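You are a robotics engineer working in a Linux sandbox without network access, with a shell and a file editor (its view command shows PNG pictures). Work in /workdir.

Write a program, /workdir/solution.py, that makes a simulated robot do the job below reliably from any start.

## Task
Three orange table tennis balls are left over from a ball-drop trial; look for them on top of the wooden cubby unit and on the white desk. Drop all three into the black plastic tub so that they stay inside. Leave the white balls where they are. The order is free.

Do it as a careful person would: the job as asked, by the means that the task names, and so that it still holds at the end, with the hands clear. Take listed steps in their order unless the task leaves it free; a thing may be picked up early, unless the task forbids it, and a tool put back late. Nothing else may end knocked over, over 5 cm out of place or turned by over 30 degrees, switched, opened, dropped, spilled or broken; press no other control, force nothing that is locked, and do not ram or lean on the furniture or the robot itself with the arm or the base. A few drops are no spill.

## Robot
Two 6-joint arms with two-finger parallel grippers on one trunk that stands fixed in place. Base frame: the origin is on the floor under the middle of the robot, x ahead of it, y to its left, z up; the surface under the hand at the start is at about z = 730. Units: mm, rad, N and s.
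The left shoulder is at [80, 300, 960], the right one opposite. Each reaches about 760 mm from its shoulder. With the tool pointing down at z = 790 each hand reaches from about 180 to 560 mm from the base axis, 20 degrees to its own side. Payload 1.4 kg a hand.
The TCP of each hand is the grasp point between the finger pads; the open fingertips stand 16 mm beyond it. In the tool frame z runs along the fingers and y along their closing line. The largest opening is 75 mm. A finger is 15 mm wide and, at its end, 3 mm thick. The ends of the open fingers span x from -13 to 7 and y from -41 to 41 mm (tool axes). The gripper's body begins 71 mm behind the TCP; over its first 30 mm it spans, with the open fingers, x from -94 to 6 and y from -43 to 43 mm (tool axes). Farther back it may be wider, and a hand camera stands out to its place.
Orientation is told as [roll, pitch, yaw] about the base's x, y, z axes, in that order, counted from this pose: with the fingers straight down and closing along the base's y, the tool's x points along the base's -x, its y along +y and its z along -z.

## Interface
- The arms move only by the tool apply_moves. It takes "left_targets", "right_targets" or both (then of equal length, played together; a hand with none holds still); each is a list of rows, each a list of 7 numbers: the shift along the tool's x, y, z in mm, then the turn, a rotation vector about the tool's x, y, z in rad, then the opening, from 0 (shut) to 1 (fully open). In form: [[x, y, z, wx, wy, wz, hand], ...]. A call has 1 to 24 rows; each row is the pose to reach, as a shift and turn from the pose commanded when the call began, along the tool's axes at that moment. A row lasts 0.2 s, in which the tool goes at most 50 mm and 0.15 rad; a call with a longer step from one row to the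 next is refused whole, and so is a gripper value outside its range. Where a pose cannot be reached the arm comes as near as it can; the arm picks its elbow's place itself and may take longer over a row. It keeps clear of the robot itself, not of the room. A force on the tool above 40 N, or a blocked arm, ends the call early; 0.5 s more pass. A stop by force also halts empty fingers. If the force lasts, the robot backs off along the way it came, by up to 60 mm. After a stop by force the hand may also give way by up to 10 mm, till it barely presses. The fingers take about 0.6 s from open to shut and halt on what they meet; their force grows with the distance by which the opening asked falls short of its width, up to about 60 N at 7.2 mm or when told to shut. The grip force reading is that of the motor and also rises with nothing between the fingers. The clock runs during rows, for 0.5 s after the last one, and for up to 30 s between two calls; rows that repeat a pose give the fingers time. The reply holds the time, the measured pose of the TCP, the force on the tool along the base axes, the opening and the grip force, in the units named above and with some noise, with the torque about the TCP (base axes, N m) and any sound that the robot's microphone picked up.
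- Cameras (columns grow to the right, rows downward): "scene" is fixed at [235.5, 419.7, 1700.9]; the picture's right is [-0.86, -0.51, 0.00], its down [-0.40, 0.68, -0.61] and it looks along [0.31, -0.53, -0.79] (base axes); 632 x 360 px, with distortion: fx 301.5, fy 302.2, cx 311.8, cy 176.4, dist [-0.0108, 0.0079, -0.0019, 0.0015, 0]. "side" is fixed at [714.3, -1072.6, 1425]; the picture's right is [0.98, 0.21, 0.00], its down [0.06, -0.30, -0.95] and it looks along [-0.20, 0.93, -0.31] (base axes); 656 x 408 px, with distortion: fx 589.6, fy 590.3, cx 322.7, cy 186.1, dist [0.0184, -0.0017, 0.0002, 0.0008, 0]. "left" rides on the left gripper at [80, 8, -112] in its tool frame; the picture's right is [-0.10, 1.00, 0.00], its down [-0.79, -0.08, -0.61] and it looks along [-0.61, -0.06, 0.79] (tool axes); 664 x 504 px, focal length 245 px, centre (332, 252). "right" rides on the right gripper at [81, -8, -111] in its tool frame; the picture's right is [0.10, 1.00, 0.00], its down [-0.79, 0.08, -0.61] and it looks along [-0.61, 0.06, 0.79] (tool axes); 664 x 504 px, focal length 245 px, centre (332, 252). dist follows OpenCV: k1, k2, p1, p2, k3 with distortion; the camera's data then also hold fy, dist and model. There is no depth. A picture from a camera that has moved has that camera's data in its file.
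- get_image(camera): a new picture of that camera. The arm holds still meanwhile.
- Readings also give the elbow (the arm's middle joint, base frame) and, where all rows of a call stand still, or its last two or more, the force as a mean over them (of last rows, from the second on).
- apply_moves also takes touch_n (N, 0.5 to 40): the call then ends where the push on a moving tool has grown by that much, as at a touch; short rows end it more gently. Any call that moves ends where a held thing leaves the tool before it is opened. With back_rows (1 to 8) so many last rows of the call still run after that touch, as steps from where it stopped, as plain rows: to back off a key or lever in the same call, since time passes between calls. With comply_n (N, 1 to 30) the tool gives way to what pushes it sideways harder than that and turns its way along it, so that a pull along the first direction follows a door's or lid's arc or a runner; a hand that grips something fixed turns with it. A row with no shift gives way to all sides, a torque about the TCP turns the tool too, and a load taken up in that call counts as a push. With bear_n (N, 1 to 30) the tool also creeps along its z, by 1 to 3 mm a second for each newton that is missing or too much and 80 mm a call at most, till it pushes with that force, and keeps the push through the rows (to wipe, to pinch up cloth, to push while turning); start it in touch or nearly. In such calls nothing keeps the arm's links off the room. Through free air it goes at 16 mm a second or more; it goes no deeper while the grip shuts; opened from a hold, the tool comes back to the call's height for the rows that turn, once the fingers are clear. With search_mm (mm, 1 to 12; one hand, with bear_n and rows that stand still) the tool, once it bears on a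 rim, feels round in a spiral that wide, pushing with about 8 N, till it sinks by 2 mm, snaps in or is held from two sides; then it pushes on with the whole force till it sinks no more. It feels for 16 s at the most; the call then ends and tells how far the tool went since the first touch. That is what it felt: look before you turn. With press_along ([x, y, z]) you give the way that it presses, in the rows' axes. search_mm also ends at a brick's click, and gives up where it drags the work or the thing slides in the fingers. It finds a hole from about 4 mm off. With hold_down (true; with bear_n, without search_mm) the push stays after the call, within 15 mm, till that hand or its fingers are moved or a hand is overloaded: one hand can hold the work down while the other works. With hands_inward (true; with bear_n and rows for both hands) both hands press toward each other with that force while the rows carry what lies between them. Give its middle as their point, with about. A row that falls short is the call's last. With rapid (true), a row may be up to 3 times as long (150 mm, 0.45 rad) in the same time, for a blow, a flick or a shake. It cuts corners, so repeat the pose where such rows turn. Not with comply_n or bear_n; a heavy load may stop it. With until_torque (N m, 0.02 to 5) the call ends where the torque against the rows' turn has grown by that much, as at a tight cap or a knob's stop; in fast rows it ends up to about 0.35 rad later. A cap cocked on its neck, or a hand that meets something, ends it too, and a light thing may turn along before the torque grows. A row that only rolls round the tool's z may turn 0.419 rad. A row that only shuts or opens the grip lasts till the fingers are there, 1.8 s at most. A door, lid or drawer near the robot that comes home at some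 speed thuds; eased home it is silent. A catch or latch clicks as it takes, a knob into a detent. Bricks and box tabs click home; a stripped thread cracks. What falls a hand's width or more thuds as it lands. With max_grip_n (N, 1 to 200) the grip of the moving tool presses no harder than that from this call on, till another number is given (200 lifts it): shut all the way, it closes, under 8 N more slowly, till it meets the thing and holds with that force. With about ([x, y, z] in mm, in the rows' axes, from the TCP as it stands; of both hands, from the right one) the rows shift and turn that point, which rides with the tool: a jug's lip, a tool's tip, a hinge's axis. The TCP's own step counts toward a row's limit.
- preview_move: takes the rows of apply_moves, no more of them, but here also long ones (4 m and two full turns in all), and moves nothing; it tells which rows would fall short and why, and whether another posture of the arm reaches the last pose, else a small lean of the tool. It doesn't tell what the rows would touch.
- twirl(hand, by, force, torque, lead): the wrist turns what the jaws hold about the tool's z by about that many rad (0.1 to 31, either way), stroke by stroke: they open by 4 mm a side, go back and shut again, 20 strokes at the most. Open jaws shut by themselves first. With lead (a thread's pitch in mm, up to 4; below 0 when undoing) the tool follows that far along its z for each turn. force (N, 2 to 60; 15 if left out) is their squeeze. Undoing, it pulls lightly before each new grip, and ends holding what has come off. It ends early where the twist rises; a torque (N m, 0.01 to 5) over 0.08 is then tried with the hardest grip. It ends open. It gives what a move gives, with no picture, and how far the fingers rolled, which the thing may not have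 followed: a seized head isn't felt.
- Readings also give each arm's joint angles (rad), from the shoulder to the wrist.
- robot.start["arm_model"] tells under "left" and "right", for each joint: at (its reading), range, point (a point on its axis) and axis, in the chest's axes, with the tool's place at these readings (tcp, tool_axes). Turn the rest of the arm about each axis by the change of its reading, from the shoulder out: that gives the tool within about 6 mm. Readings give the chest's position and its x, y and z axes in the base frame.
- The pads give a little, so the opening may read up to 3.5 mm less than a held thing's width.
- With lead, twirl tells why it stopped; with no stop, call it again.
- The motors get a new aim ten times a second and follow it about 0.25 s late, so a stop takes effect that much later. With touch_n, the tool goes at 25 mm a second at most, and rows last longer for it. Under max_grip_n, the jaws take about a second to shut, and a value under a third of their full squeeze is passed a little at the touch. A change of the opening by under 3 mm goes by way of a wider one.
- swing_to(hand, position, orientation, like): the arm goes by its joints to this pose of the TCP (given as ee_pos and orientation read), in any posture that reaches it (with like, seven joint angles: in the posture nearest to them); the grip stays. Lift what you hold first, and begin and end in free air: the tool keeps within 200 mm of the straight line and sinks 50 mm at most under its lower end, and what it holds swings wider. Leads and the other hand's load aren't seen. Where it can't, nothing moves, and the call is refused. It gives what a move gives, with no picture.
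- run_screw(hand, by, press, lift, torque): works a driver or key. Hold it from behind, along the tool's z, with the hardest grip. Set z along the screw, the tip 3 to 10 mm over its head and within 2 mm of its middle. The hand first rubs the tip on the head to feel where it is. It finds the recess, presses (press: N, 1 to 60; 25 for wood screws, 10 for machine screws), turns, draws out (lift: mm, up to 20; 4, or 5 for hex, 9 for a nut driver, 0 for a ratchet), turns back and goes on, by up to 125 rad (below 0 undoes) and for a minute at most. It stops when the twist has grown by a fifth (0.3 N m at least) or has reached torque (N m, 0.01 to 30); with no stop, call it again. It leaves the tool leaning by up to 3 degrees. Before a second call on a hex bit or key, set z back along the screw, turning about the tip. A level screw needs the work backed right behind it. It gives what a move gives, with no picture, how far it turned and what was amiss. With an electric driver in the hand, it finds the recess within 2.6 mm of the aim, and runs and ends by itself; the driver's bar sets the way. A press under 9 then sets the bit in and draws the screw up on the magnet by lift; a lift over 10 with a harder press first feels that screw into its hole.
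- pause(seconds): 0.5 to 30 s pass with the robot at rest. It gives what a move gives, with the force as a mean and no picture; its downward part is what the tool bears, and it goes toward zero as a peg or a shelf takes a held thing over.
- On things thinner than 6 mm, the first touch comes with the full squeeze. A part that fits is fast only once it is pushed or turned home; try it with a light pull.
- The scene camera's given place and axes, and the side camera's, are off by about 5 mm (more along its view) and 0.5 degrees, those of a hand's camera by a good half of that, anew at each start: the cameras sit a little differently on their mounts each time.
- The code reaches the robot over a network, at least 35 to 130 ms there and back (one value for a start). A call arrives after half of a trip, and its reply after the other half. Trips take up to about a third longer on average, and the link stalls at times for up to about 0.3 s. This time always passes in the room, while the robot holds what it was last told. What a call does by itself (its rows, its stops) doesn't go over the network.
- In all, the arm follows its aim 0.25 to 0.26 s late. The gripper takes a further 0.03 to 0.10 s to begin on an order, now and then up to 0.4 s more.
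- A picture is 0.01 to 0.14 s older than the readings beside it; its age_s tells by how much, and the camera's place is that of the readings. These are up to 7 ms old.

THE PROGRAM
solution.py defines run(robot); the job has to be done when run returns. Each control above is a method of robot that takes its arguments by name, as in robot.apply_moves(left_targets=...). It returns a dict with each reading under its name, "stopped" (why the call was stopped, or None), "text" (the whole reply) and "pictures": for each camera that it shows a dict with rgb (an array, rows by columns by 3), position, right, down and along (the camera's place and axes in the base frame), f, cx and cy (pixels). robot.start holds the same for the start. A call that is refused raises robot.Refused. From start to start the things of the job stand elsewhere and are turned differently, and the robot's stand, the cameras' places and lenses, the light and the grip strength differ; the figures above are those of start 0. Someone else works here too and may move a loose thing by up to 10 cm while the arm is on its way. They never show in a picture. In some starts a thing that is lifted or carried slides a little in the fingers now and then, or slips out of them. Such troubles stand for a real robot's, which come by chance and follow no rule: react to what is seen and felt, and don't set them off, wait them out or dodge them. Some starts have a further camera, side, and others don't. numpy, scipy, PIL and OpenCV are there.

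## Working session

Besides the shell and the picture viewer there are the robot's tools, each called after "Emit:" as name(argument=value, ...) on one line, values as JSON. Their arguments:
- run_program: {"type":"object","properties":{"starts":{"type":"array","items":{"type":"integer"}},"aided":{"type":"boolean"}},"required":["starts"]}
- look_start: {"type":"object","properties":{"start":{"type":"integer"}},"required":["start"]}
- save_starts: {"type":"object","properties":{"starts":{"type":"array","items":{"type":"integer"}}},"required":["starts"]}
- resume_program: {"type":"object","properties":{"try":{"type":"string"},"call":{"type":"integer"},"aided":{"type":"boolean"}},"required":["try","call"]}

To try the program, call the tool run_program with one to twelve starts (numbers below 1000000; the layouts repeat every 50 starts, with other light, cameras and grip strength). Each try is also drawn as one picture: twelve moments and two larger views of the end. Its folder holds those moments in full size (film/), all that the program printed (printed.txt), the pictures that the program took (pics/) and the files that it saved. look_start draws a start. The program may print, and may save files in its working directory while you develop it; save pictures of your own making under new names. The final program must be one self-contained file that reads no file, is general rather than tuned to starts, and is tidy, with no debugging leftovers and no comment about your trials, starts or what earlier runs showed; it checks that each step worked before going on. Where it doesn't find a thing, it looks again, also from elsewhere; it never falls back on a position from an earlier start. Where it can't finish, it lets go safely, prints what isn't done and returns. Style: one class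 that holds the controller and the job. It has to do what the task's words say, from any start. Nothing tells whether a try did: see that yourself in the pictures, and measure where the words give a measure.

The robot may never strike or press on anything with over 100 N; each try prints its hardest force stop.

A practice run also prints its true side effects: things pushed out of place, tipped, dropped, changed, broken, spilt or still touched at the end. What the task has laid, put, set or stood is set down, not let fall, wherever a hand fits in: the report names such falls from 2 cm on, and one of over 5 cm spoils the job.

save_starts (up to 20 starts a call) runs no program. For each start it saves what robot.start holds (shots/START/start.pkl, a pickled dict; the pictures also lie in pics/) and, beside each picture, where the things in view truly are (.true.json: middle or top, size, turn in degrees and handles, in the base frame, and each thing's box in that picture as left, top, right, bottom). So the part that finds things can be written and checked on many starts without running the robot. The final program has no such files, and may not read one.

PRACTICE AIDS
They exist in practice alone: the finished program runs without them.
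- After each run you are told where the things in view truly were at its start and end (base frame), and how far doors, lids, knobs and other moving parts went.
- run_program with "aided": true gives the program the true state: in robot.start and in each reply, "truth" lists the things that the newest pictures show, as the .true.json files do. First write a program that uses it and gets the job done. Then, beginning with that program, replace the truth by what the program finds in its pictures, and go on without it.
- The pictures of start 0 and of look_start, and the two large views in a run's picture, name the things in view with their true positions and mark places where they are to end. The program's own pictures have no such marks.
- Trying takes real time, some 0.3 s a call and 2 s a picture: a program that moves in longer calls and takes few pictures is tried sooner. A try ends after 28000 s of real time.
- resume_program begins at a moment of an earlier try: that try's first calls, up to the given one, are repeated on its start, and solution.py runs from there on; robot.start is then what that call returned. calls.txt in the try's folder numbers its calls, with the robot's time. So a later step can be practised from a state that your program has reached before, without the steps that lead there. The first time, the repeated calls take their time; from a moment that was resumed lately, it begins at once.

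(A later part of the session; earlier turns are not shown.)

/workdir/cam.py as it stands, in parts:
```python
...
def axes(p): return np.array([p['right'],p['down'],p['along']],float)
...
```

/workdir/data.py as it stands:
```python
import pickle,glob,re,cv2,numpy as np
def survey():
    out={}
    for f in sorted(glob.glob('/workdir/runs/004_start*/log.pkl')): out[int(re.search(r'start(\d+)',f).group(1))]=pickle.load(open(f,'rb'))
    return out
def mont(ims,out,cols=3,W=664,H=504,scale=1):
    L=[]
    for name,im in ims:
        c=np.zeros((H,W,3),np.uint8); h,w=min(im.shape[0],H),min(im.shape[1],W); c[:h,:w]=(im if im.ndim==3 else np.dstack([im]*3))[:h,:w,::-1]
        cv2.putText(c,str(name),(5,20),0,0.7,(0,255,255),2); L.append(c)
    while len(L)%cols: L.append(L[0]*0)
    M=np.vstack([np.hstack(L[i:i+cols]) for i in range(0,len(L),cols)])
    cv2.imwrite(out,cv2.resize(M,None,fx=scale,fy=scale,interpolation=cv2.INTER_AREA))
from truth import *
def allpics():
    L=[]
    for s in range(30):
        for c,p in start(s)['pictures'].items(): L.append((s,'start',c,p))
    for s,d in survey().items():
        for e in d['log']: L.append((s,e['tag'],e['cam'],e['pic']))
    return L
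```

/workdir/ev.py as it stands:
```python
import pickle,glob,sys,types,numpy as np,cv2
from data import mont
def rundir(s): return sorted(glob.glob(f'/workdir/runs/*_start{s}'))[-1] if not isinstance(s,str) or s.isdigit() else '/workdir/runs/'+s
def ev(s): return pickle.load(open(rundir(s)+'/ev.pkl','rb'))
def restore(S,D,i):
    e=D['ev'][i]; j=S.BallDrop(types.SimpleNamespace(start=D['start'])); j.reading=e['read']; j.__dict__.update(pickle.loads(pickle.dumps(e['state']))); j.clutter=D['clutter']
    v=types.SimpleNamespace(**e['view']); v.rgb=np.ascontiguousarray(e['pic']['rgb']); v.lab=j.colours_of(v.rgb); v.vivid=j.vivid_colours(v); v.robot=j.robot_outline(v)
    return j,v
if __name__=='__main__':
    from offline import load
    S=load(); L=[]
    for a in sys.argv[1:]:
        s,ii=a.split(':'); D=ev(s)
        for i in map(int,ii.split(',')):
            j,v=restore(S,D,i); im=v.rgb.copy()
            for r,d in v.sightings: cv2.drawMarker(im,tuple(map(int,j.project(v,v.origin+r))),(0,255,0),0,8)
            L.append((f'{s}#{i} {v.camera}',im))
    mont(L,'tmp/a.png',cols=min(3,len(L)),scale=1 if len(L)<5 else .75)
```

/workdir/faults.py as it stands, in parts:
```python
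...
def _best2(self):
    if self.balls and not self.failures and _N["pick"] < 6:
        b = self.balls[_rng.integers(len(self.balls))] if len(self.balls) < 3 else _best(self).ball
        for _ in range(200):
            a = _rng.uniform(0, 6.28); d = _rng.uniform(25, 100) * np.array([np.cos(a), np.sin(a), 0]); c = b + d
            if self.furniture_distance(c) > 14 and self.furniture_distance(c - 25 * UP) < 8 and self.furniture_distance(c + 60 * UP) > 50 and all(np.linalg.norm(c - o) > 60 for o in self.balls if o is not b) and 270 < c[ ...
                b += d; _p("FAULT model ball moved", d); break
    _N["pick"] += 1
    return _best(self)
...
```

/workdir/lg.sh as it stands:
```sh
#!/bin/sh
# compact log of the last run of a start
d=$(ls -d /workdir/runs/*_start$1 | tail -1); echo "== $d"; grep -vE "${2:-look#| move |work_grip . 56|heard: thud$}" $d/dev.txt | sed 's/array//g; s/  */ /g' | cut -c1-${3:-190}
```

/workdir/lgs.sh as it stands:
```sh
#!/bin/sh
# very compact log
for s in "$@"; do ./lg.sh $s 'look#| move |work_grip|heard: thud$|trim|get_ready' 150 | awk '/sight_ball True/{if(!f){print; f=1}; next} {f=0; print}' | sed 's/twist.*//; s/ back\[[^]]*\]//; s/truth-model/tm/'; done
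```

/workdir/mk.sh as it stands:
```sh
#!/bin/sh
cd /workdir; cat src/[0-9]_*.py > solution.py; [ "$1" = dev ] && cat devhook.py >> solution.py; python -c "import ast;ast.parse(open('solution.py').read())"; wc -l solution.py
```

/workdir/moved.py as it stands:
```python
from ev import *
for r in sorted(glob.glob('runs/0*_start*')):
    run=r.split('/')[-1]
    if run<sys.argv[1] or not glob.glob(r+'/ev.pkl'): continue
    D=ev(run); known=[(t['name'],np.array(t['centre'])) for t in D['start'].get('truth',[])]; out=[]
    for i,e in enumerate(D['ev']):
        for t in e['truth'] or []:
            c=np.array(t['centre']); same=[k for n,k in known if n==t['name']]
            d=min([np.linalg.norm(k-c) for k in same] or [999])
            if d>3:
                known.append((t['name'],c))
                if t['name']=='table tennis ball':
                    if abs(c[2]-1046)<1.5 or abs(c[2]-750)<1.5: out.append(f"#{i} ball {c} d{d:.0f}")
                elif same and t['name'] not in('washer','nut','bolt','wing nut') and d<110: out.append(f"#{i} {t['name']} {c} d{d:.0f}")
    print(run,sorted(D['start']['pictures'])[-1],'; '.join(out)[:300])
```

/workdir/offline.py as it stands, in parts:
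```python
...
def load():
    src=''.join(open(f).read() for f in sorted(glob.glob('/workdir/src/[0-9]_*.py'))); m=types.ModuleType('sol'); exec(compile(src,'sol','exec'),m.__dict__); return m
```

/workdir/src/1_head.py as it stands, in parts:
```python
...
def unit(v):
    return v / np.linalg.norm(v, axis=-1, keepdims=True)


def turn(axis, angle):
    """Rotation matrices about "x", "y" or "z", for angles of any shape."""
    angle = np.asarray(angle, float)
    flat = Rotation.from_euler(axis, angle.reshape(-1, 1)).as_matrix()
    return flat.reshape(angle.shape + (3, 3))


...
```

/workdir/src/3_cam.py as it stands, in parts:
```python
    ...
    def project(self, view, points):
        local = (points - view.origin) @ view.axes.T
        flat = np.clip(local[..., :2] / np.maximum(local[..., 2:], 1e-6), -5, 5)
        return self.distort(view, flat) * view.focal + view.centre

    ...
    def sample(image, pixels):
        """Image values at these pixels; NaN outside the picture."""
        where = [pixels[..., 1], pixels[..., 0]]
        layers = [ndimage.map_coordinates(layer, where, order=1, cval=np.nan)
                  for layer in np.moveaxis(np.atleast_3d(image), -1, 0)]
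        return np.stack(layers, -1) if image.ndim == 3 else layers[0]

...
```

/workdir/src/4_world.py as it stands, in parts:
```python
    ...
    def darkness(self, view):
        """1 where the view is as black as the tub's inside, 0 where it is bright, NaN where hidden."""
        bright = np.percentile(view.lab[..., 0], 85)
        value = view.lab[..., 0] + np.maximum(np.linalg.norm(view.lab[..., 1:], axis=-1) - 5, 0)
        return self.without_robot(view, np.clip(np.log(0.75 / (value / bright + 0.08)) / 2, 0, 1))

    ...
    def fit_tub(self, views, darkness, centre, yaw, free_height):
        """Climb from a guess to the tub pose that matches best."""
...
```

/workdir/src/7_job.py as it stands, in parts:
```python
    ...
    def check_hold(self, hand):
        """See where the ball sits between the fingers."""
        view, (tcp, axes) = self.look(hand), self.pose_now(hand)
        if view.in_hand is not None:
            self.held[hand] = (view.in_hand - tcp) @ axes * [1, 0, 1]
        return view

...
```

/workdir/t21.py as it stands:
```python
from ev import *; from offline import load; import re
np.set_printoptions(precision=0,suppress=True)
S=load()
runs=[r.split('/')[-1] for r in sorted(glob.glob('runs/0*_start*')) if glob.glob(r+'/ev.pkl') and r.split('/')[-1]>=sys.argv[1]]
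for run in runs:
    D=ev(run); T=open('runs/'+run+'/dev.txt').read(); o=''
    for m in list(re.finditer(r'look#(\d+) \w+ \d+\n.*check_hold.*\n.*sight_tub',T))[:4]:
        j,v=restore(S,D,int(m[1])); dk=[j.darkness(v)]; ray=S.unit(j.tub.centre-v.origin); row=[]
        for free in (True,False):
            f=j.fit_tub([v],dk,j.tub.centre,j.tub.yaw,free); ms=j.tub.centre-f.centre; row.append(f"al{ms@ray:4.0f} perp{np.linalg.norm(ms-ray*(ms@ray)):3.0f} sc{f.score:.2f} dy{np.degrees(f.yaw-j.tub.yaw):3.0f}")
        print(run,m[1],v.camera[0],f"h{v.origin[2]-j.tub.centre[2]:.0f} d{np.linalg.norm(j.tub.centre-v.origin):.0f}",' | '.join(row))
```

Emit:
run_program(starts=[107,110,113,121], aided=true)

```text
start 107: the program ran to its end; ended at 12 s after 8 calls; force stops 0; side effects: none; picture: runs/018_start107/film.png
truly, at the start (base frame, mm): table tennis ball middle [544.0, 72.0, 1046.0], turned 67.0 degrees; plastic tub middle [588.0, -83.0, 956.0], turned -90.0 degrees; table tennis ball middle [532.0, 223.0, 1046.0], turned 53.0 degrees; table tennis ball middle [419.0, -171.0, 750.0], turned 105.0 degrees; washer middle [319.0, 313.0, 746.0], turned -58.0 degrees; bolt middle [329.0, 292.0, 742.0], turned -175.0 degrees; wing nut middle [323.0, 312.0, 741.0], turned -140.0 degrees; nut middle [338.0, 305.0, 743.0], turned -45.0 degrees; ball tube cap middle [530.0, -240.0, 868.0], turned -90.0 degrees; washer middle [320.0, 280.0, 740.0], turned 161.0 degrees; washer middle [348.0, 272.0, 746.0], turned 141.0 degrees; washer middle [290.0, 299.0, 735.0], turned -8.0 degrees; nut middle [348.0, 279.0, 742.0], turned -39.0 degrees; nut middle [344.0, 317.0, 738.0], turned 175.0 degrees; nut middle [333.0, 270.0, 738.0], turned 100.0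 degrees; steel dish middle [335.0, 300.0, 740.0], turned -90.0 degrees
truly, at the end (base frame, mm): table tennis ball middle [544.0, 72.0, 1046.0], turned 67.0 degrees; plastic tub middle [588.0, -83.0, 956.0], turned -90.0 degrees; table tennis ball middle [532.0, 223.0, 1046.0], turned 53.0 degrees; table tennis ball middle [419.0, -171.0, 750.0], turned 105.0 degrees; ball tube cap middle [530.0, -240.0, 868.0], turned -90.0 degrees; dusting brush middle [545.0, 35.0, 846.0], turned -90.0 degrees
.moveaxis(inside, -1, 0), order=1)
                ~~~~~~~~~~~~~~~~~~~~~~~^^^^^^^^^^^^^^^^^^^^^^^^^^^^^^^^^^^^^^^^^^^^^^^^^^^
    raise RuntimeError('input and output rank must be > 0')
RuntimeError: input and output rank must be > 0

start 110: the program ran to its end; ended at 11 s after 8 calls; force stops 0; side effects: none; picture: runs/018_start110/film.png
truly, at the start (base frame, mm): table tennis ball middle [620.0, 74.0, 1046.0], turned 161.0 degrees; plastic tub middle [638.0, -33.0, 956.0], turned -90.0 degrees; table tennis ball middle [626.0, 186.0, 1046.0], turned -71.0 degrees; table tennis ball middle [290.0, -75.0, 750.0], turned -47.0 degrees; mug middle [350.0, -280.0, 777.0], turned -50.0 degrees; washer middle [398.0, 322.0, 746.0], turned 141.0 degrees; nut middle [398.0, 329.0, 742.0], turned -39.0 degrees; nut middle [383.0, 320.0, 738.0], turned 100.0 degrees; bolt middle [379.0, 342.0, 742.0], turned -175.0 degrees; washer middle [370.0, 330.0, 740.0], turned 161.0 degrees; nut middle [388.0, 355.0, 743.0], turned -45.0 degrees; washer middle [369.0, 363.0, 746.0], turned -58.0 degrees; nut middle [419.0, 353.0, 738.0], turned 80.0 degrees; steel dish middle [385.0, 350.0, 740.0], turned -90.0 degrees; wing nut middle [373.0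, 362.0, 741.0], turned -140.0 degrees; nut middle [394.0, 367.0, 738.0], turned 175.0 degrees
truly, at the end (base frame, mm): table tennis ball middle [620.0, 74.0, 1046.0], turned 161.0 degrees; plastic tub middle [638.0, -33.0, 956.0], turned -90.0 degrees; table tennis ball middle [626.0, 186.0, 1046.0], turned -71.0 degrees; table tennis ball middle [290.0, -75.0, 750.0], turned -47.0 degrees; ball tube cap middle [580.0, -190.0, 868.0], turned -90.0 degrees; dusting brush middle [595.0, 85.0, 846.0], turned -90.0 degrees
.moveaxis(inside, -1, 0), order=1)
                ~~~~~~~~~~~~~~~~~~~~~~~^^^^^^^^^^^^^^^^^^^^^^^^^^^^^^^^^^^^^^^^^^^^^^^^^^^
    raise RuntimeError('input and output rank must be > 0')
RuntimeError: input and output rank must be > 0

start 113: the program ran to its end; ended at 12 s after 8 calls; force stops 0; side effects: none; picture: runs/018_start113/film.png
truly, at the start (base frame, mm): table tennis ball middle [601.0, 72.0, 1046.0], turned 171.0 degrees; plastic tub middle [638.0, -133.0, 956.0], turned -90.0 degrees; table tennis ball middle [666.0, 115.0, 1046.0], turned -125.0 degrees; table tennis ball middle [453.0, -194.0, 750.0], turned 105.0 degrees; mug middle [350.0, -380.0, 777.0], turned -50.0 degrees; washer middle [369.0, 263.0, 746.0], turned -58.0 degrees; nut middle [385.0, 296.0, 738.0], turned -122.0 degrees; nut middle [388.0, 255.0, 743.0], turned -45.0 degrees; wing nut middle [373.0, 262.0, 741.0], turned -140.0 degrees; nut middle [394.0, 267.0, 738.0], turned 175.0 degrees; bolt middle [379.0, 242.0, 742.0], turned -175.0 degrees; nut middle [419.0, 253.0, 738.0], turned 80.0 degrees; steel dish middle [385.0, 250.0, 740.0], turned -90.0 degrees; washer middle [398.0, 222.0, 746.0], turned 141.0 degrees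; nut middle [398.0, 229.0, 742.0], turned -39.0 degrees; washer middle [370.0, 230.0, 740.0], turned 161.0 degrees
truly, at the end (base frame, mm): table tennis ball middle [601.0, 72.0, 1046.0], turned 171.0 degrees; plastic tub middle [638.0, -133.0, 956.0], turned -90.0 degrees; table tennis ball middle [666.0, 115.0, 1046.0], turned -125.0 degrees; table tennis ball middle [453.0, -194.0, 750.0], turned 105.0 degrees; ball tube cap middle [580.0, -290.0, 868.0], turned -90.0 degrees
.moveaxis(inside, -1, 0), order=1)
                ~~~~~~~~~~~~~~~~~~~~~~~^^^^^^^^^^^^^^^^^^^^^^^^^^^^^^^^^^^^^^^^^^^^^^^^^^^
    raise RuntimeError('input and output rank must be > 0')
RuntimeError: input and output rank must be > 0

start 121: the program ran to its end; ended at 11 s after 8 calls; force stops 0; side effects: none; picture: runs/018_start121/film.png
truly, at the start (base frame, mm): table tennis ball middle [578.0, 66.0, 1046.0], turned -35.0 degrees; plastic tub middle [588.0, -33.0, 956.0], turned -90.0 degrees; table tennis ball middle [652.0, 117.0, 1046.0], turned 150.0 degrees; table tennis ball middle [434.0, -83.0, 750.0], turned -106.0 degrees; washer middle [348.0, 322.0, 746.0], turned 141.0 degrees; washer middle [320.0, 330.0, 740.0], turned 161.0 degrees; nut middle [333.0, 320.0, 738.0], turned 100.0 degrees; bolt middle [329.0, 342.0, 742.0], turned -175.0 degrees; nut middle [348.0, 329.0, 742.0], turned -39.0 degrees; washer middle [319.0, 363.0, 746.0], turned -58.0 degrees; nut middle [338.0, 355.0, 743.0], turned -45.0 degrees; sponge middle [470.0, -305.0, 746.0]; wing nut middle [323.0, 362.0, 741.0], turned -140.0 degrees; mug middle [300.0, -280.0, 777.0], turned -50.0 degrees; washer middle [290.0, 349.0, 735.0], turned -8.0 degrees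; steel dish middle [335.0, 350.0, 740.0], turned -90.0 degrees
truly, at the end (base frame, mm): table tennis ball middle [578.0, 66.0, 1046.0], turned -35.0 degrees; plastic tub middle [588.0, -33.0, 956.0], turned -90.0 degrees; table tennis ball middle [652.0, 117.0, 1046.0], turned 150.0 degrees; table tennis ball middle [434.0, -83.0, 750.0], turned -106.0 degrees; ball tube cap middle [530.0, -190.0, 868.0], turned -90.0 degrees; dusting brush middle [545.0, 85.0, 846.0], turned -90.0 degrees; glue gun trigger middle [586.0, 153.0, 845.0], slid to -0.0 (shut 0.0, open 7.0)
truly, parts that move: glue gun trigger slides from 0 (shut) to 7 (open) mm: -0 at the start, -0 to -0 on the way, -0 at the end
.moveaxis(inside, -1, 0), order=1)
                ~~~~~~~~~~~~~~~~~~~~~~~^^^^^^^^^^^^^^^^^^^^^^^^^^^^^^^^^^^^^^^^^^^^^^^^^^^
    raise RuntimeError('input and output rank must be > 0')
RuntimeError: input and output rank must be > 0
```

```bash
cd /workdir && sed -i 's/self.furniture_distance(c) > 14 and self.furniture_distance(c - 25 \* UP) < 8 and self.furniture_distance(c + 60 \* UP) > 50/(g := self.furniture_distance(c + np.outer([0, -25, 60], UP)))[0] > 10 and g[1] < 8 and g[2] > 50/' faults.py && ./mk.sh dev; cat faults.py >> solution.py; grep -c "g\[1\]" solution.py
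```

```text
1351 solution.py
1
```

Emit:
run_program(starts=[107,110,113,121], aided=true)

```text
start 107: the program ran to its end; ended at 307 s after 141 calls; force stops 0; side effects: none; picture: runs/019_start107/film.png
truly, at the start (base frame, mm): table tennis ball middle [544.0, 72.0, 1046.0], turned 67.0 degrees; plastic tub middle [588.0, -83.0, 956.0], turned -90.0 degrees; table tennis ball middle [532.0, 223.0, 1046.0], turned 53.0 degrees; table tennis ball middle [419.0, -171.0, 750.0], turned 105.0 degrees; washer middle [319.0, 313.0, 746.0], turned -58.0 degrees; bolt middle [329.0, 292.0, 742.0], turned -175.0 degrees; wing nut middle [323.0, 312.0, 741.0], turned -140.0 degrees; nut middle [338.0, 305.0, 743.0], turned -45.0 degrees; ball tube cap middle [530.0, -240.0, 868.0], turned -90.0 degrees; washer middle [320.0, 280.0, 740.0], turned 161.0 degrees; washer middle [348.0, 272.0, 746.0], turned 141.0 degrees; washer middle [290.0, 299.0, 735.0], turned -8.0 degrees; nut middle [348.0, 279.0, 742.0], turned -39.0 degrees; nut middle [344.0, 317.0, 738.0], turned 175.0 degrees; nut middle [333.0, 270.0, 738.0], turned 100.0 degrees; steel dish middle [335.0, 300.0, 740.0], turned -90.0 degrees
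truly, at the end (base frame, mm): table tennis ball middle [561.0, -51.0, 912.0], turned -118.0 degrees; plastic tub middle [588.0, -83.0, 956.0], turned -90.0 degrees; table tennis ball middle [602.0, -50.0, 912.0], turned 107.0 degrees; table tennis ball middle [656.0, -50.0, 912.0], turned 176.0 degrees; ball tube cap middle [530.0, -240.0, 868.0], turned -90.0 degrees
truly, parts that move: glue gun trigger slides from 0 (shut) to 7 (open) mm: -0 at the start, -0 to -0 on the way, -0 at the end; glue gun power button slides from 0 (shut) to 2 (open) mm: -0 at the start, -0 to -0 on the way, -0 at the end
Looking again: the left hand holds no ball.
Looking again: the right hand holds no ball.
All 3 orange balls are dropped into the tub; 3 are seen lying in it.

start 110: the program ran to its end; ended at 284 s after 134 calls; force stops 0; side effects: none; picture: runs/019_start110/film.png
truly, at the start (base frame, mm): table tennis ball middle [620.0, 74.0, 1046.0], turned 161.0 degrees; plastic tub middle [638.0, -33.0, 956.0], turned -90.0 degrees; table tennis ball middle [626.0, 186.0, 1046.0], turned -71.0 degrees; table tennis ball middle [290.0, -75.0, 750.0], turned -47.0 degrees; mug middle [350.0, -280.0, 777.0], turned -50.0 degrees; washer middle [398.0, 322.0, 746.0], turned 141.0 degrees; nut middle [398.0, 329.0, 742.0], turned -39.0 degrees; nut middle [383.0, 320.0, 738.0], turned 100.0 degrees; bolt middle [379.0, 342.0, 742.0], turned -175.0 degrees; washer middle [370.0, 330.0, 740.0], turned 161.0 degrees; nut middle [388.0, 355.0, 743.0], turned -45.0 degrees; washer middle [369.0, 363.0, 746.0], turned -58.0 degrees; nut middle [419.0, 353.0, 738.0], turned 80.0 degrees; steel dish middle [385.0, 350.0, 740.0], turned -90.0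 degrees; wing nut middle [373.0, 362.0, 741.0], turned -140.0 degrees; nut middle [394.0, 367.0, 738.0], turned 175.0 degrees
truly, at the end (base frame, mm): table tennis ball middle [629.0, -63.0, 912.0], turned 64.0 degrees; plastic tub middle [638.0, -33.0, 956.0], turned -90.0 degrees; table tennis ball middle [571.0, -67.0, 912.0], turned 46.0 degrees; table tennis ball middle [573.0, -17.0, 912.0], turned 117.0 degrees; ball tube cap middle [580.0, -190.0, 868.0], turned -90.0 degrees
truly, parts that move: glue gun power button slides from 0 (shut) to 2 (open) mm: -0 at the start, -0 to -0 on the way, -0 at the end; glue gun trigger slides from 0 (shut) to 7 (open) mm: -0 at the start, -0 to -0 on the way, -0 at the end
Looking again: the right hand holds no ball.
Looking again: the left hand holds no ball.
All 3 orange balls are dropped into the tub; 3 are seen lying in it.

start 113: the program ran to its end; ended at 498 s after 212 calls; force stops 0; side effects: ball on the floor; picture: runs/019_start113/film.png
truly, at the start (base frame, mm): table tennis ball middle [601.0, 72.0, 1046.0], turned 171.0 degrees; plastic tub middle [638.0, -133.0, 956.0], turned -90.0 degrees; table tennis ball middle [666.0, 115.0, 1046.0], turned -125.0 degrees; table tennis ball middle [453.0, -194.0, 750.0], turned 105.0 degrees; mug middle [350.0, -380.0, 777.0], turned -50.0 degrees; washer middle [369.0, 263.0, 746.0], turned -58.0 degrees; nut middle [385.0, 296.0, 738.0], turned -122.0 degrees; nut middle [388.0, 255.0, 743.0], turned -45.0 degrees; wing nut middle [373.0, 262.0, 741.0], turned -140.0 degrees; nut middle [394.0, 267.0, 738.0], turned 175.0 degrees; bolt middle [379.0, 242.0, 742.0], turned -175.0 degrees; nut middle [419.0, 253.0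, 738.0], turned 80.0 degrees; steel dish middle [385.0, 250.0, 740.0], turned -90.0 degrees; washer middle [398.0, 222.0, 746.0], turned 141.0 degrees; nut middle [398.0, 229.0, 742.0], turned -39.0 degrees; washer middle [370.0, 230.0, 740.0], turned 161.0 degrees
truly, at the end (base frame, mm): table tennis ball middle [-30.0, -321.0, 20.0], turned 72.0 degrees; plastic tub middle [639.0, -133.0, 956.0], turned -90.0 degrees; table tennis ball middle [652.0, -100.0, 912.0], turned 28.0 degrees; table tennis ball middle [583.0, -163.0, 912.0], turned 116.0 degrees
truly, parts that move: glue gun trigger slides from 0 (shut) to 7 (open) mm: -0 at the start, -0 to -0 on the way, -0 at the end; glue gun power button slides from 0 (shut) to 2 (open) mm: -0 at the start, -0 to -0 on the way, -0 at the end
Looking again: the right hand holds no ball.
Looking again: the right hand holds no ball.
Looking again: no ball is in sight and in reach.
Looking again: no ball is in sight and in reach.
Looking again: no ball is in sight and in reach.
Looking again: no ball is in sight and in reach.
Looking again: no ball is in sight and in reach.
Looking again: no ball is in sight and in reach.
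Not done: 1 of the 3 orange balls did not get into the tub.

start 121: the program ran to its end; ended at 286 s after 136 calls; force stops 0; side effects: none; picture: runs/019_start121/film.png
truly, at the start (base frame, mm): table tennis ball middle [578.0, 66.0, 1046.0], turned -35.0 degrees; plastic tub middle [588.0, -33.0, 956.0], turned -90.0 degrees; table tennis ball middle [652.0, 117.0, 1046.0], turned 150.0 degrees; table tennis ball middle [434.0, -83.0, 750.0], turned -106.0 degrees; washer middle [348.0, 322.0, 746.0], turned 141.0 degrees; washer middle [320.0, 330.0, 740.0], turned 161.0 degrees; nut middle [333.0, 320.0, 738.0], turned 100.0 degrees; bolt middle [329.0, 342.0, 742.0], turned -175.0 degrees; nut middle [348.0, 329.0, 742.0], turned -39.0 degrees; washer middle [319.0, 363.0, 746.0], turned -58.0 degrees; nut middle [338.0, 355.0, 743.0], turned -45.0 degrees; sponge middle [470.0, -305.0, 746.0]; wing nut middle [323.0, 362.0, 741.0], turned -140.0 degrees; mug middle [300.0, -280.0, 777.0], turned -50.0 degrees; washer middle [290.0, 349.0, 735.0], turned -8.0 degrees; steel dish middle [335.0, 350.0, 740.0], turned -90.0 degrees
truly, at the end (base frame, mm): table tennis ball middle [656.0, -18.0, 912.0], turned 56.0 degrees; plastic tub middle [588.0, -33.0, 956.0], turned -90.0 degrees; table tennis ball middle [564.0, -66.0, 912.0], turned 94.0 degrees; table tennis ball middle [616.0, -64.0, 912.0], turned 160.0 degrees; ball tube cap middle [530.0, -190.0, 868.0], turned -90.0 degrees; dusting brush middle [545.0, 85.0, 846.0], turned -90.0 degrees
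truly, parts that move: glue gun trigger slides from 0 (shut) to 7 (open) mm: -0 at the start, -0 to -0 on the way, -0 at the end; glue gun power button slides from 0 (shut) to 2 (open) mm: -0 at the start, -0 to -0 on the way, -0 at the end
Looking again: the right hand holds no ball.
Looking again: the left hand holds no ball.
All 3 orange balls are dropped into the tub; 3 are seen lying in it.
```

```bash
cd /workdir && ./lgs.sh 107 110 121 | grep -vE "check_hold|sight_tub|sight_ball True" | cut -c1-140; ./lgs.sh 113 | cut -c1-150 | head -40; python moved.py 019
```

```text
== /workdir/runs/019_start107
 9.8 survey balls [([ 540., 226., 1044.]), ([ 552., 75., 1044.]), ([ 424., -170., 746.])] tub [ 598.4 -83.8 1018. ] -0 0.58 
 9.8 best_grasp right [ 552.5 74.7 1043.6] q[37 56 4 63 -2 2] off[-2. 0. 4.] cost0.17
FAULT model ball moved [ 86.5 -46.8 0. ]
 9.8 best_grasp left [ 539.9 225.9 1043.8] q[-9 64 16 35 0 0] off[-2. 0. 4.] cost0.16
FAULT slip
 56.1 !! SETBACK in send: the left hand holds no ball
 69.4 survey balls [([ 540., 222., 1043.]), ([ 549., 74., 1045.]), ([ 425., -170., 747.])] tub [ 595.2 -81.5 1021. ] -1 0.52 
 69.4 best_grasp right [ 549.1 74.4 1045.3] q[37 50 12 57 -2 2] off[-2. 0. 4.] cost0.14
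 131.9 count_in_tub = 1
 131.9 best_grasp right [ 425.3 -170.2 746.7] q[ 20 61 -58 33 6 12] off[1. 0. 7.] cost0.30
FAULT slip
 165.1 !! SETBACK in send: the right hand holds no ball
 177.6 survey balls [([ 540., 222., 1043.]), ([ 427., -172., 746.])] tub [ 594.9 -79.8 1021. ] 0 0.50 
 177.6 best_grasp right [ 539.7 222.3 1043.5] q[47 39 -1 81 -2 2] off[-3. 0. 0.] cost0.34
 235.0 count_in_tub = 2
 235.0 best_grasp left [ 426.7 -172.5 745.8] q[-52 26 -25 37 0 1] off[1. 0. 7.] cost0.44
 305.2 count_in_tub = 3
== /workdir/runs/019_start110
 10.1 survey balls [([ 622., 183., 1057.]), ([ 615., 72., 1057.]), ([283., -72., 764.])] tub [ 632.6 -34.4 1033. ] -1 0.39 
 10.1 best_grasp right [283.4 -71.7 764. ] q[ 44 56 -43 2 -2 0] off[-3. 0. 0.] cost0.00
 10.1 best_grasp right [283.4 -71.7 764. ] q[ 44 56 -43 2 -2 0] off[-3. 0. 0.] cost0.00
FAULT slip
 47.9 !! SETBACK in send: the right hand holds no ball
 61.2 survey balls [([ 628., 184., 1053.]), ([ 621., 71., 1053.]), ([295., -73., 752.])] tub [ 642.5 -34.4 1028.5] 179 0.30 
 61.2 best_grasp right [295.1 -73.5 751.9] q[ 43 54 -44 2 -2 0] off[-2. 0. 4.] cost0.06
 127.4 count_in_tub = 1
 127.4 best_grasp left [ 620.7 71.4 1053. ] q[-24 59 2 64 -6 0] off[-3. 0. 0.] cost0.31
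FAULT slip
 157.2 !! SETBACK in send: the left hand holds no ball
 171.1 survey balls [([ 626., 184., 1055.]), ([ 621., 75., 1054.])] tub [ 642.6 -33.2 1030. ] 180 0.30 
 171.1 best_grasp left [ 626. 184.1 1054.6] q[-12 67 -1 64 0 -3] off[-2. 0. 4.] cost0.25
 228.9 count_in_tub = 2
 228.9 best_grasp right [ 620.9 74.6 1054.3] q[36 49 -9 84 10 2] off[-3. 0. 0.] cost0.42
 281.7 count_in_tub = 3
== /workdir/runs/019_start121
 9.7 survey balls [([ 580., 64., 1048.]), ([ 653., 116., 1047.]), ([433., -84., 754.])] tub [ 589.5 -34.3 1022.5] -1 0.45 
 9.7 best_grasp right [432.9 -84.4 754. ] q[ 32 56 -58 42 8 7] off[-2. 0. 4.] cost0.11
FAULT model ball moved [-12.9 24.9 0. ]
 9.7 best_grasp right [420.1 -59.5 754. ] q[ 36 54 -66 50 10 6] off[-3. 0. 0.] cost0.11
 36.1 sight_ball False shift[-1.6 1. -1.7] intool[ 14.5 -21. 69. ] tm[-1. -5.1 -4. ]
FAULT slip
 56.7 !! SETBACK in send: the right hand holds no ball
 70.8 survey balls [([ 579., 63., 1048.]), ([ 651., 115., 1048.]), ([435., -83., 749.])] tub [ 588.4 -35.2 1022.5] -0 0.44 
 70.8 best_grasp left [ 578.6 62.8 1047.6] q[-25 54 16 48 0 4] off[-2. 0. 4.] cost0.13
 126.6 count_in_tub = 1
 126.6 best_grasp left [ 651.1 114.6 1047.9] q[-15 46 16 55 2 -1] off[-2. 0. 4.] cost0.23
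FAULT slip
 159.3 !! SETBACK in send: the left hand holds no ball
 176.3 survey balls [([ 649., 106., 1046.]), ([435., -84., 748.])] tub [ 590.8 -35.1 1021. ] 0 0.49 
 176.3 best_grasp right [435.5 -83.7 747.9] q[ 33 53 -69 52 11 6] off[-2. 0. 4.] cost0.29
 237.0 count_in_tub = 2
 237.0 best_grasp right [ 648.9 106. 1046.2] q[ 29 33 4 82 -24 -5] off[-2. 0. 4.] cost0.49
 282.9 count_in_tub = 3
== /workdir/runs/019_start113
 10.2 survey balls [([ 679., 120., 1034.]), ([ 613., 75., 1038.]), ([ 466., -194., 740.])] tub [ 658.8 -135. 1007.5] 0 0.51 
 10.2 best_grasp left [ 613. 75.3 1038.2] q[-23 50 14 50 -1 4] off[-2. 0. 4.] cost0.13
FAULT model ball moved [-48.5 8.7 0. ]
 10.2 best_grasp right [ 564.5 84. 1038.2] q[37 46 11 59 -3 -8] off[-3. 0. 0.] cost0.08
 41.6 sight_ball False shift[-0.5 -0.2 -1.5] intool[ 23.4 -32.6 92.1] tm[-4.2 -2.3 7.8]
 44.6 sight_ball True shift[-2.1 1.1 -6. ] intool[18.2 -1.7 63.4] tm[-4.2 -2.3 7.8]
FAULT slip
 70.2 check_hold held None
 73.2 !! SETBACK in send: the right hand holds no ball
 76.7 send heard: thud, thud, thud, thud
 90.1 survey balls [([ 672., 118., 1040.]), ([ 456., -195., 742.])] tub [ 651.5 -130.6 1013.5] 0 0.46 
FAULT model ball moved [-24.4 -89.8 0. ]
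 90.1 best_grasp left [ 648.1 28.2 1040.1] q[-26 41 15 57 -2 4] off[-2. 0. 4.] cost0.13
 108.8 sight_ball False shift[1.2 0.2 3. ] intool[35.9 97.3 65.9] tm[-16.4 -1.4 5.9]
 112.3 sight_ball True shift[ 1.6 -1.6 9.9] intool[27.1 2.3 69. ] tm[-16.4 -1.4 5.9]
 127.0 check_hold held [ 1.9 -0.4 0.7]
 133.0 check_hold held [ 1.5 -0.2 -1. ]
 133.0 sight_tub shift[ 1.3 -0.3 4.6]
 168.1 count_in_tub = 1
FAULT model ball moved [-39.1 78.2 0. ]
 168.1 best_grasp right [ 417. -116.4 742.1] q[ 33 41 -35 0 2 -48] off[1. 0. 7.] cost0.54
 184.3 sight_ball False shift[ 0.5 -0.6 -2.4] intool[ 71.9 -50.2 79.3] tm[-2.5 1.5 7.9]
 195.1 sight_ball True shift[-2.1 -1.6 -3.9] intool[33.1 0.8 70. ] tm[-2.5 1.5 7.9]
FAULT slip
 213.6 !! SETBACK in send: the right hand holds no ball
 228.3 survey balls [([ 458., -193., 744.])] tub [ 666.7 -126. 1009. ] 181 0.28 
 228.3 best_grasp right [ 457.9 -193.4 743.8] q[ 16 55 -73 51 2 1] off[1. 0. 7.] cost0.41
 245.0 sight_ball True shift[-1.4 -0.7 -2.4] intool[15.9 -0.6 71. ] tm[-2.9 0.4 6.2]
 262.9 check_hold held [2.2 0. 6.4]
 273.9 check_hold held [ 1.1 -0.1 7.6]
 273.9 sight_tub shift[-3.1 11.7 -3.1]
 298.5 count_in_tub = 1
 326.5 count_in_tub = 1
 326.5 best_grasp None
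 339.8 survey balls [] tub [ 668.3 -134.3 1003. ] 180 0.32 
 339.8 best_grasp None
 353.9 count_in_tub = 1
 366.6 survey balls [] tub [ 649.4 -131. 1013.5] -1 0.28 
 366.6 best_grasp None
019_start107 side 
019_start110 side #10 ball [293. -74. 750.] d3
019_start113 side 
019_start121 side #29 ball [ 648.  110. 1046.] d8
```

```bash
cd /workdir && ./lg.sh 113 zzz | awk '$1>55 && $1<77 || /FAULT slip/' | cut -c1-150 | head -16; OMP_NUM_THREADS=1 python t21.py 019; cat > t25.py <<'EOF'
from ev import *; from offline import load; import re
S=load(); L=[]
for a in sys.argv[1:]:
    run,i=a.split(':'); D=ev(run); j,v=restore(S,D,int(i)); dk=[j.darkness(v)]
    im=(255*(v.rgb/255.)**0.6).astype(np.uint8)
    for free,col in ((True,(255,0,0)),(False,(0,255,0)),(None,(0,128,255))):
        f=j.tub if free is None else j.fit_tub([v],dk,j.tub.centre,j.tub.yaw,free)
        P=f.centre+np.array([[1,1,0],[1,-1,0],[-1,-1,0],[-1,1,0]])*[93.5,59.5,0]@S.turn('z',f.yaw).T
        cv2.polylines(im,[j.project(v,P).astype(np.int32)],True,col,1)
    L.append((a,im[:300,100:600].copy()))
cv2.imwrite('tmp/a.png',np.vstack([np.hstack([cv2.putText(im,n,(3,14),0,.45,(255,255,0)) for n,im in L[k:k+3]]) for k in range(0,len(L),3)])[...,::-1])
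EOF
i=$(./lg.sh 113 zzz | grep -B2 "273.9 sight_tub" | grep -o 'look#[0-9]*' | cut -d# -f2); python t25.py 013_start5:20 013_start7:20 013_start28:28 013_start28:35 019_start113:$i 016_start25:35
```

```text
 56.5 move r [ 602. 71. 1046.] q[35 38 19 61 1 1] err[-0.4 -0.2 0.2] [ 0.1 -0.2 0.1] F[-6. -5. -2.] w61.8 
 56.5 trim [0.4 0.5 0.5]
 56.5 sight_ball True shift[ 0.3 0.4 -7.8] intool[-1.9 0.8 4.3] truth-model[-4.2 -2.3 7.8]
 60.0 work_grip r 0 -> w38.7 f13.7
 64.9 move r [ 601. 72. 1055.] q[35 33 25 60 1 1] err[-1.3 -0.8 5.1] [ 0.2 -0.3 0. ] F[-4. -2. -1.] w38.7 
FAULT slip
 70.2 move r [ 569. 50. 1109.] q[35 45 28 61 1 1] err[ 0.8 0.5 -5.4] [-0.4 0.5 0.1] F[5. 4. 2.] w35.9 
 70.2 check_hold held None
 73.2 !! SETBACK in send: the right hand holds no ball
 76.7 send heard: thud, thud, thud, thud
 76.7 move l [ 275. 300. 1060.] q[ 0 104 20 15 0 0] err[-2.1 0.6 2.6] [ 0. -1. 0.1] F[ 2. -2. 2.] w74.8 
FAULT slip
019_start107 21 r h96 d227 al  -1 perp  5 sc0.37 dy  0 | al   9 perp  4 sc0.36 dy  1
019_start107 36 r h86 d198 al  20 perp  8 sc0.36 dy-15 | al  16 perp  8 sc0.34 dy-15
019_start107 44 l h71 d205 al   4 perp  2 sc0.54 dy  1 | al   4 perp  2 sc0.50 dy  3
019_start110 21 r h74 d225 al  -2 perp  4 sc0.49 dy  1 | al  -7 perp  4 sc0.47 dy  2
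019_start110 37 l h60 d223 al  10 perp  1 sc0.40 dy -7 | al   0 perp  0 sc0.36 dy -7
019_start110 41 r h75 d211 al  -0 perp  6 sc0.58 dy  0 | al   6 perp  4 sc0.52 dy  0
019_start113 24 l h33 d188 al  -3 perp  1 sc0.48 dy  0 | al  -3 perp  1 sc0.48 dy  0
019_start113 41 r h85 d211 al  -2 perp 14 sc0.38 dy -1 | al  -4 perp 13 sc0.37 dy -2
019_start121 22 l h82 d225 al   5 perp 14 sc0.33 dy  1 | al   5 perp 14 sc0.33 dy  1
019_start121 40 r h89 d219 al  -1 perp  1 sc0.42 dy -1 | al   1 perp  1 sc0.42 dy -1
019_start121 45 r h83 d222 al -14 perp  8 sc0.37 dy -1 | al   6 perp  3 sc0.34 dy  0
```

View /workdir/tmp/a.png

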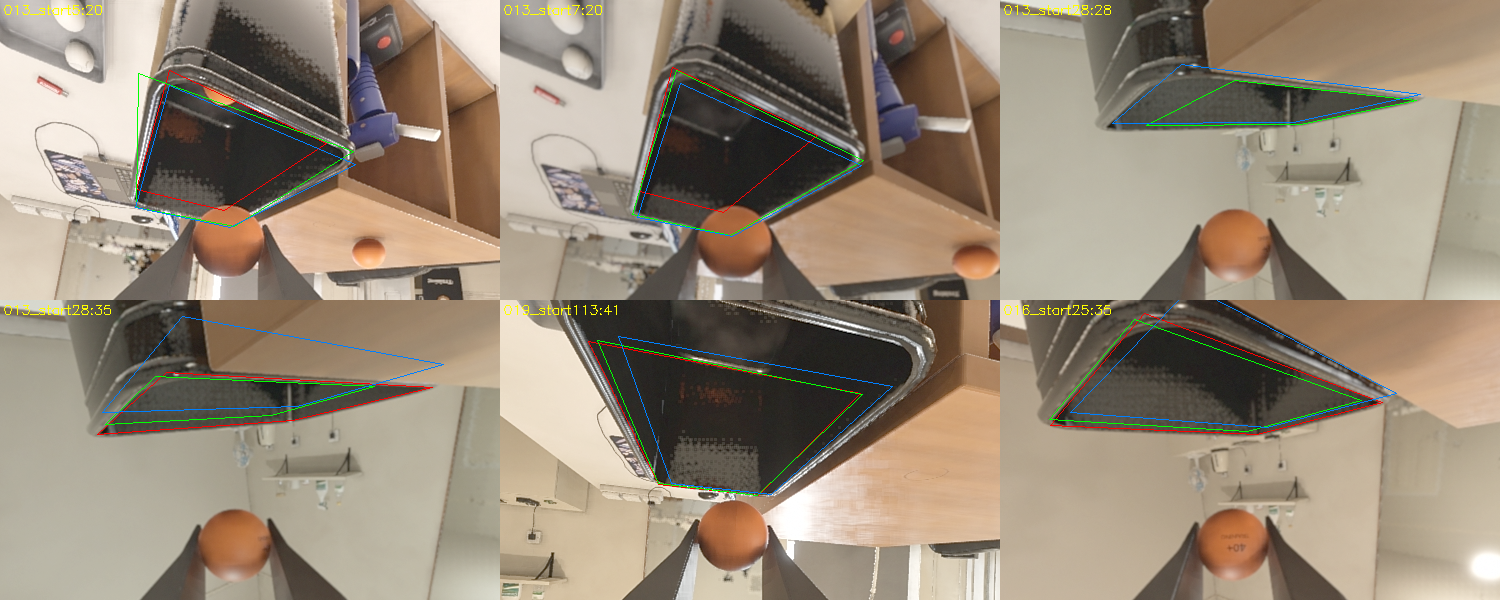

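```bash
cd /workdir && cat > t26.py <<'EOF'
from ev import *; from offline import load; import re; from multiprocessing import Pool
np.set_printoptions(precision=1,suppress=True,linewidth=200)
S=load(); cv2.setNumThreads(1); unit,turn=S.unit,S.turn
def ring(half):
    angle=np.linspace(0,2*np.pi,64,endpoint=False); c=np.stack([np.cos(angle),np.sin(angle)],1)
    r=half*c/np.abs(c).max(1,keepdims=True); core=np.clip(r,-half+16,half-16); n=unit(r-core)
    return np.c_[core+16*n,0*angle],np.c_[n,0*angle]
MO,N=ring(S.TUB_MOUTH); RI,_=ring(S.TUB_RIM)
def contrast(j,view,dark,points,offs,w=1):
    depth=(points-view.origin)@view.axes[2]
    if depth.min()<30: return 0
    rim=j.project(view,points); t=np.roll(rim,1,0)-np.roll(rim,-1,0)
    n=np.stack([t[:,1],-t[:,0]],1)/(np.linalg.norm(t,axis=1)[:,None]+1e-6)
    o=np.array(offs)[:,None]*view.focal[0]/depth; v=j.sample(dark,rim+o[...,None]*n)
    return np.nansum(w*(v[3:]-v[:3]))/(3*len(rim))
def make(wm,ws,cap):
    def f(j,views,darkness,centre,yaw):
        R=turn('z',yaw).T; tot=0
        for view,dark in zip(views,darkness):
            if view.origin[2]<centre[2]+5: continue
            if wm: tot+=wm*contrast(j,view,dark,centre+MO@R,[2,5,10,-2,-5,-10])
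            if ws:
                P=centre+RI@R; away=(unit(P-view.origin)*(N@R)).sum(1)>-0.1
                if not hasattr(view,'cap') or view.capv!=cap: view.cap=np.clip(dark/cap,0,1); view.capv=cap
                tot+=ws*contrast(j,view,view.cap,P,[2,5,10,-3,-10,-16],away)
        return tot/len(views)
    return f
V={'old':None,'m+s.3':make(1,1,.3),'m+2s.3':make(1,2,.3),'m+s.5':make(1,1,.5)}
def one(a):
    run,i=a; D=ev(run); j,v=restore(S,D,i); dk=[j.darkness(v)]; ray=unit(j.tub.centre-v.origin); out=[]
    if v.origin[2]<j.tub.centre[2]+20: return None
    rng=np.random.default_rng(i)
    starts=[j.tub.centre+ray*al+rng.normal(0,5,3) for al in (-25,0,25)]
    for name,f in V.items():
        if f: j.tub_contrast=types.MethodType(f,j)
        row=[]
        for c in starts:
            fit=j.fit_tub([v],dk,c,j.tub.yaw,True); m=j.tub.centre-fit.centre; row.append((m@ray,np.linalg.norm(m-ray*(m@ray)),fit.score,np.degrees(fit.yaw-j.tub.yaw)))
        out.append(row)
    return a,np.array(out)
if __name__=='__main__':
    runs=[r.split('/')[-1] for r in sorted(glob.glob('runs/0*_start*')) if glob.glob(r+'/ev.pkl') and r.split('/')[-1]>='013']
    A=[(run,int(m[1])) for run in runs for m in re.finditer(r'look#(\d+) \w+ \d+\n.*check_hold.*\n.*sight_tub',open('runs/'+run+'/dev.txt').read())]
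    R=[r for r in Pool(2).map(one,A) if r]; pickle.dump(R,open('tmp/t26.pkl','wb'))
    X=np.array([r[1] for r in R]); side=np.array([r[0][0]<'019' for r in R]); print(len(R))
    for k,name in enumerate(V):
        x=X[:,k]; b=x[np.arange(len(x)),x[:,:,2].argmax(1)]
        print(name,'single: along pct',np.percentile(x[side][...,0],[1,5,50,95,99]),'best of 3: along',np.percentile(b[side,0],[0,5,50,95,100]),'perp',np.percentile(b[side,1],[50,95,100]),'score',np.round(np.percentile(b[:,2],[0,50])*100))
        print('    ',[(R[n][0][0][-6:],R[n][0][1],round(b[n,0]),round(b[n,1])) for n in range(len(R)) if abs(b[n,0])>15 or b[n,1]>15])
EOF
time OMP_NUM_THREADS=1 python t26.py
```

```text
110
old single: along pct [-47.6 -33.8   0.9  26.4  40.7] best of 3: along [-29.4 -12.2   1.2   9.6  40.6] perp [ 3.8 11.4 13.8] score [29. 46.]
     [('start9', 20, 41, 13), ('start9', 28, -29, 12), ('tart15', 25, -20, 7), ('tart15', 32, -28, 11), ('tart29', 12, 28, 3), ('art113', 41, 30, 7), ('art121', 22, -17, 5)]
m+s.3 single: along pct [-55.8 -40.    2.7  34.9  44.6] best of 3: along [-44.2 -15.    2.9  36.3  42.5] perp [ 4.1 13.5 26.5] score [48. 85.]
     [('start0', 24, 38, 22), ('tart28', 12, -44, 26), ('start5', 20, 17, 26), ('start6', 12, 38, 12), ('start7', 12, 42, 13), ('tart10', 28, -17, 5), ('start9', 12, 36, 12), ('start9', 28, 35, 13), ('tart15', 25, -18, 9), ('tart15', 32, -17, 9), ('tart18', 12, 37, 13), ('tart19', 20, 27, 11), ('rt1001', 12, 40, 15), ('rt2052', 28, -18, 10), ('t40154', 12, 17, 4), ('t40154', 28, 35, 12), ('t50005', 12, 27, 7), ('art107', 36, 16, 6), ('art113', 41, 31, 8), ('art121', 45, 42, 14)]
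m+2s.3 single: along pct [-54.  -38.4   5.1  37.1  43.1] best of 3: along [-54.8 -14.8  10.   39.8  63.2] perp [ 6.4 17.1 35.4] score [ 68. 124.]
     [('start0', 20, -55, 17), ('start0', 24, 63, 35), ('tart28', 12, -1, 15), ('tart28', 35, -4, 17), ('start5', 20, 30, 13), ('start5', 27, 37, 17), ('start6', 12, 38, 12), ('start6', 20, 24, 13), ('start7', 12, 38, 12), ('start7', 27, 16, 6), ('tart10', 28, 24, 10), ('tart11', 12, 43, 19), ('tart13', 12, 41, 15), ('start8', 12, -27, 9), ('start8', 20, 23, 9), ('start9', 12, 39, 14), ('start9', 28, 33, 13), ('tart14', 12, 20, 11), ('tart15', 12, 26, 9), ('tart15', 32, -22, 10), ('tart16', 20, 16, 7), ('tart17', 20, 36, 16), ('tart18', 12, 37, 13), ('tart18', 20, 41, 13), ('tart19', 20, 27, 11), ('tart20', 12, 23, 25), ('tart20', 28, 15, 2), ('tart21', 12, 40, 13), ('tart21', 28, 18, 4), ('tart22', 28, 33, 10), ('tart24', 20, 38, 16), ('tart25', 12, 35, 10), ('tart26', 12, 42, 13), ('tart26', 20, 29, 9), ('tart27', 12, 30, 18), ('tart27', 22, 31, 14), ('tart29', 12, 24, 3), ('rt1001', 20, 22, 9), ('rt2052', 12, 13, 16), ('rt3103', 12, -20, 23), ('rt3103', 25, -15, 12), ('t40154', 28, 35, 12), ('t50005', 12, 27, 7), ('art107', 36, 42, 15), ('art121', 40, 36, 16), ('art121', 45, 40, 17)]
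m+s.5 single: along pct [-52.9 -36.    0.7  32.1  39.8] best of 3: along [-35.1 -13.4   1.3  34.8  42.1] perp [ 4.  12.3 23.6] score [50. 81.]
     [('start0', 24, 32, 24), ('tart28', 12, -35, 21), ('start6', 12, 38, 12), ('start7', 12, 38, 12), ('tart10', 28, -22, 6), ('start9', 12, 36, 12), ('start9', 28, 35, 13), ('tart15', 25, -18, 9), ('tart15', 32, -17, 9), ('tart25', 12, 42, 10), ('tart25', 35, 7, 17), ('t40154', 28, 35, 11), ('t50005', 12, 19, 5), ('art113', 41, 31, 8), ('art121', 45, 41, 15)]
real	1m38.151s
user	3m6.327s
sys	0m6.400s
```

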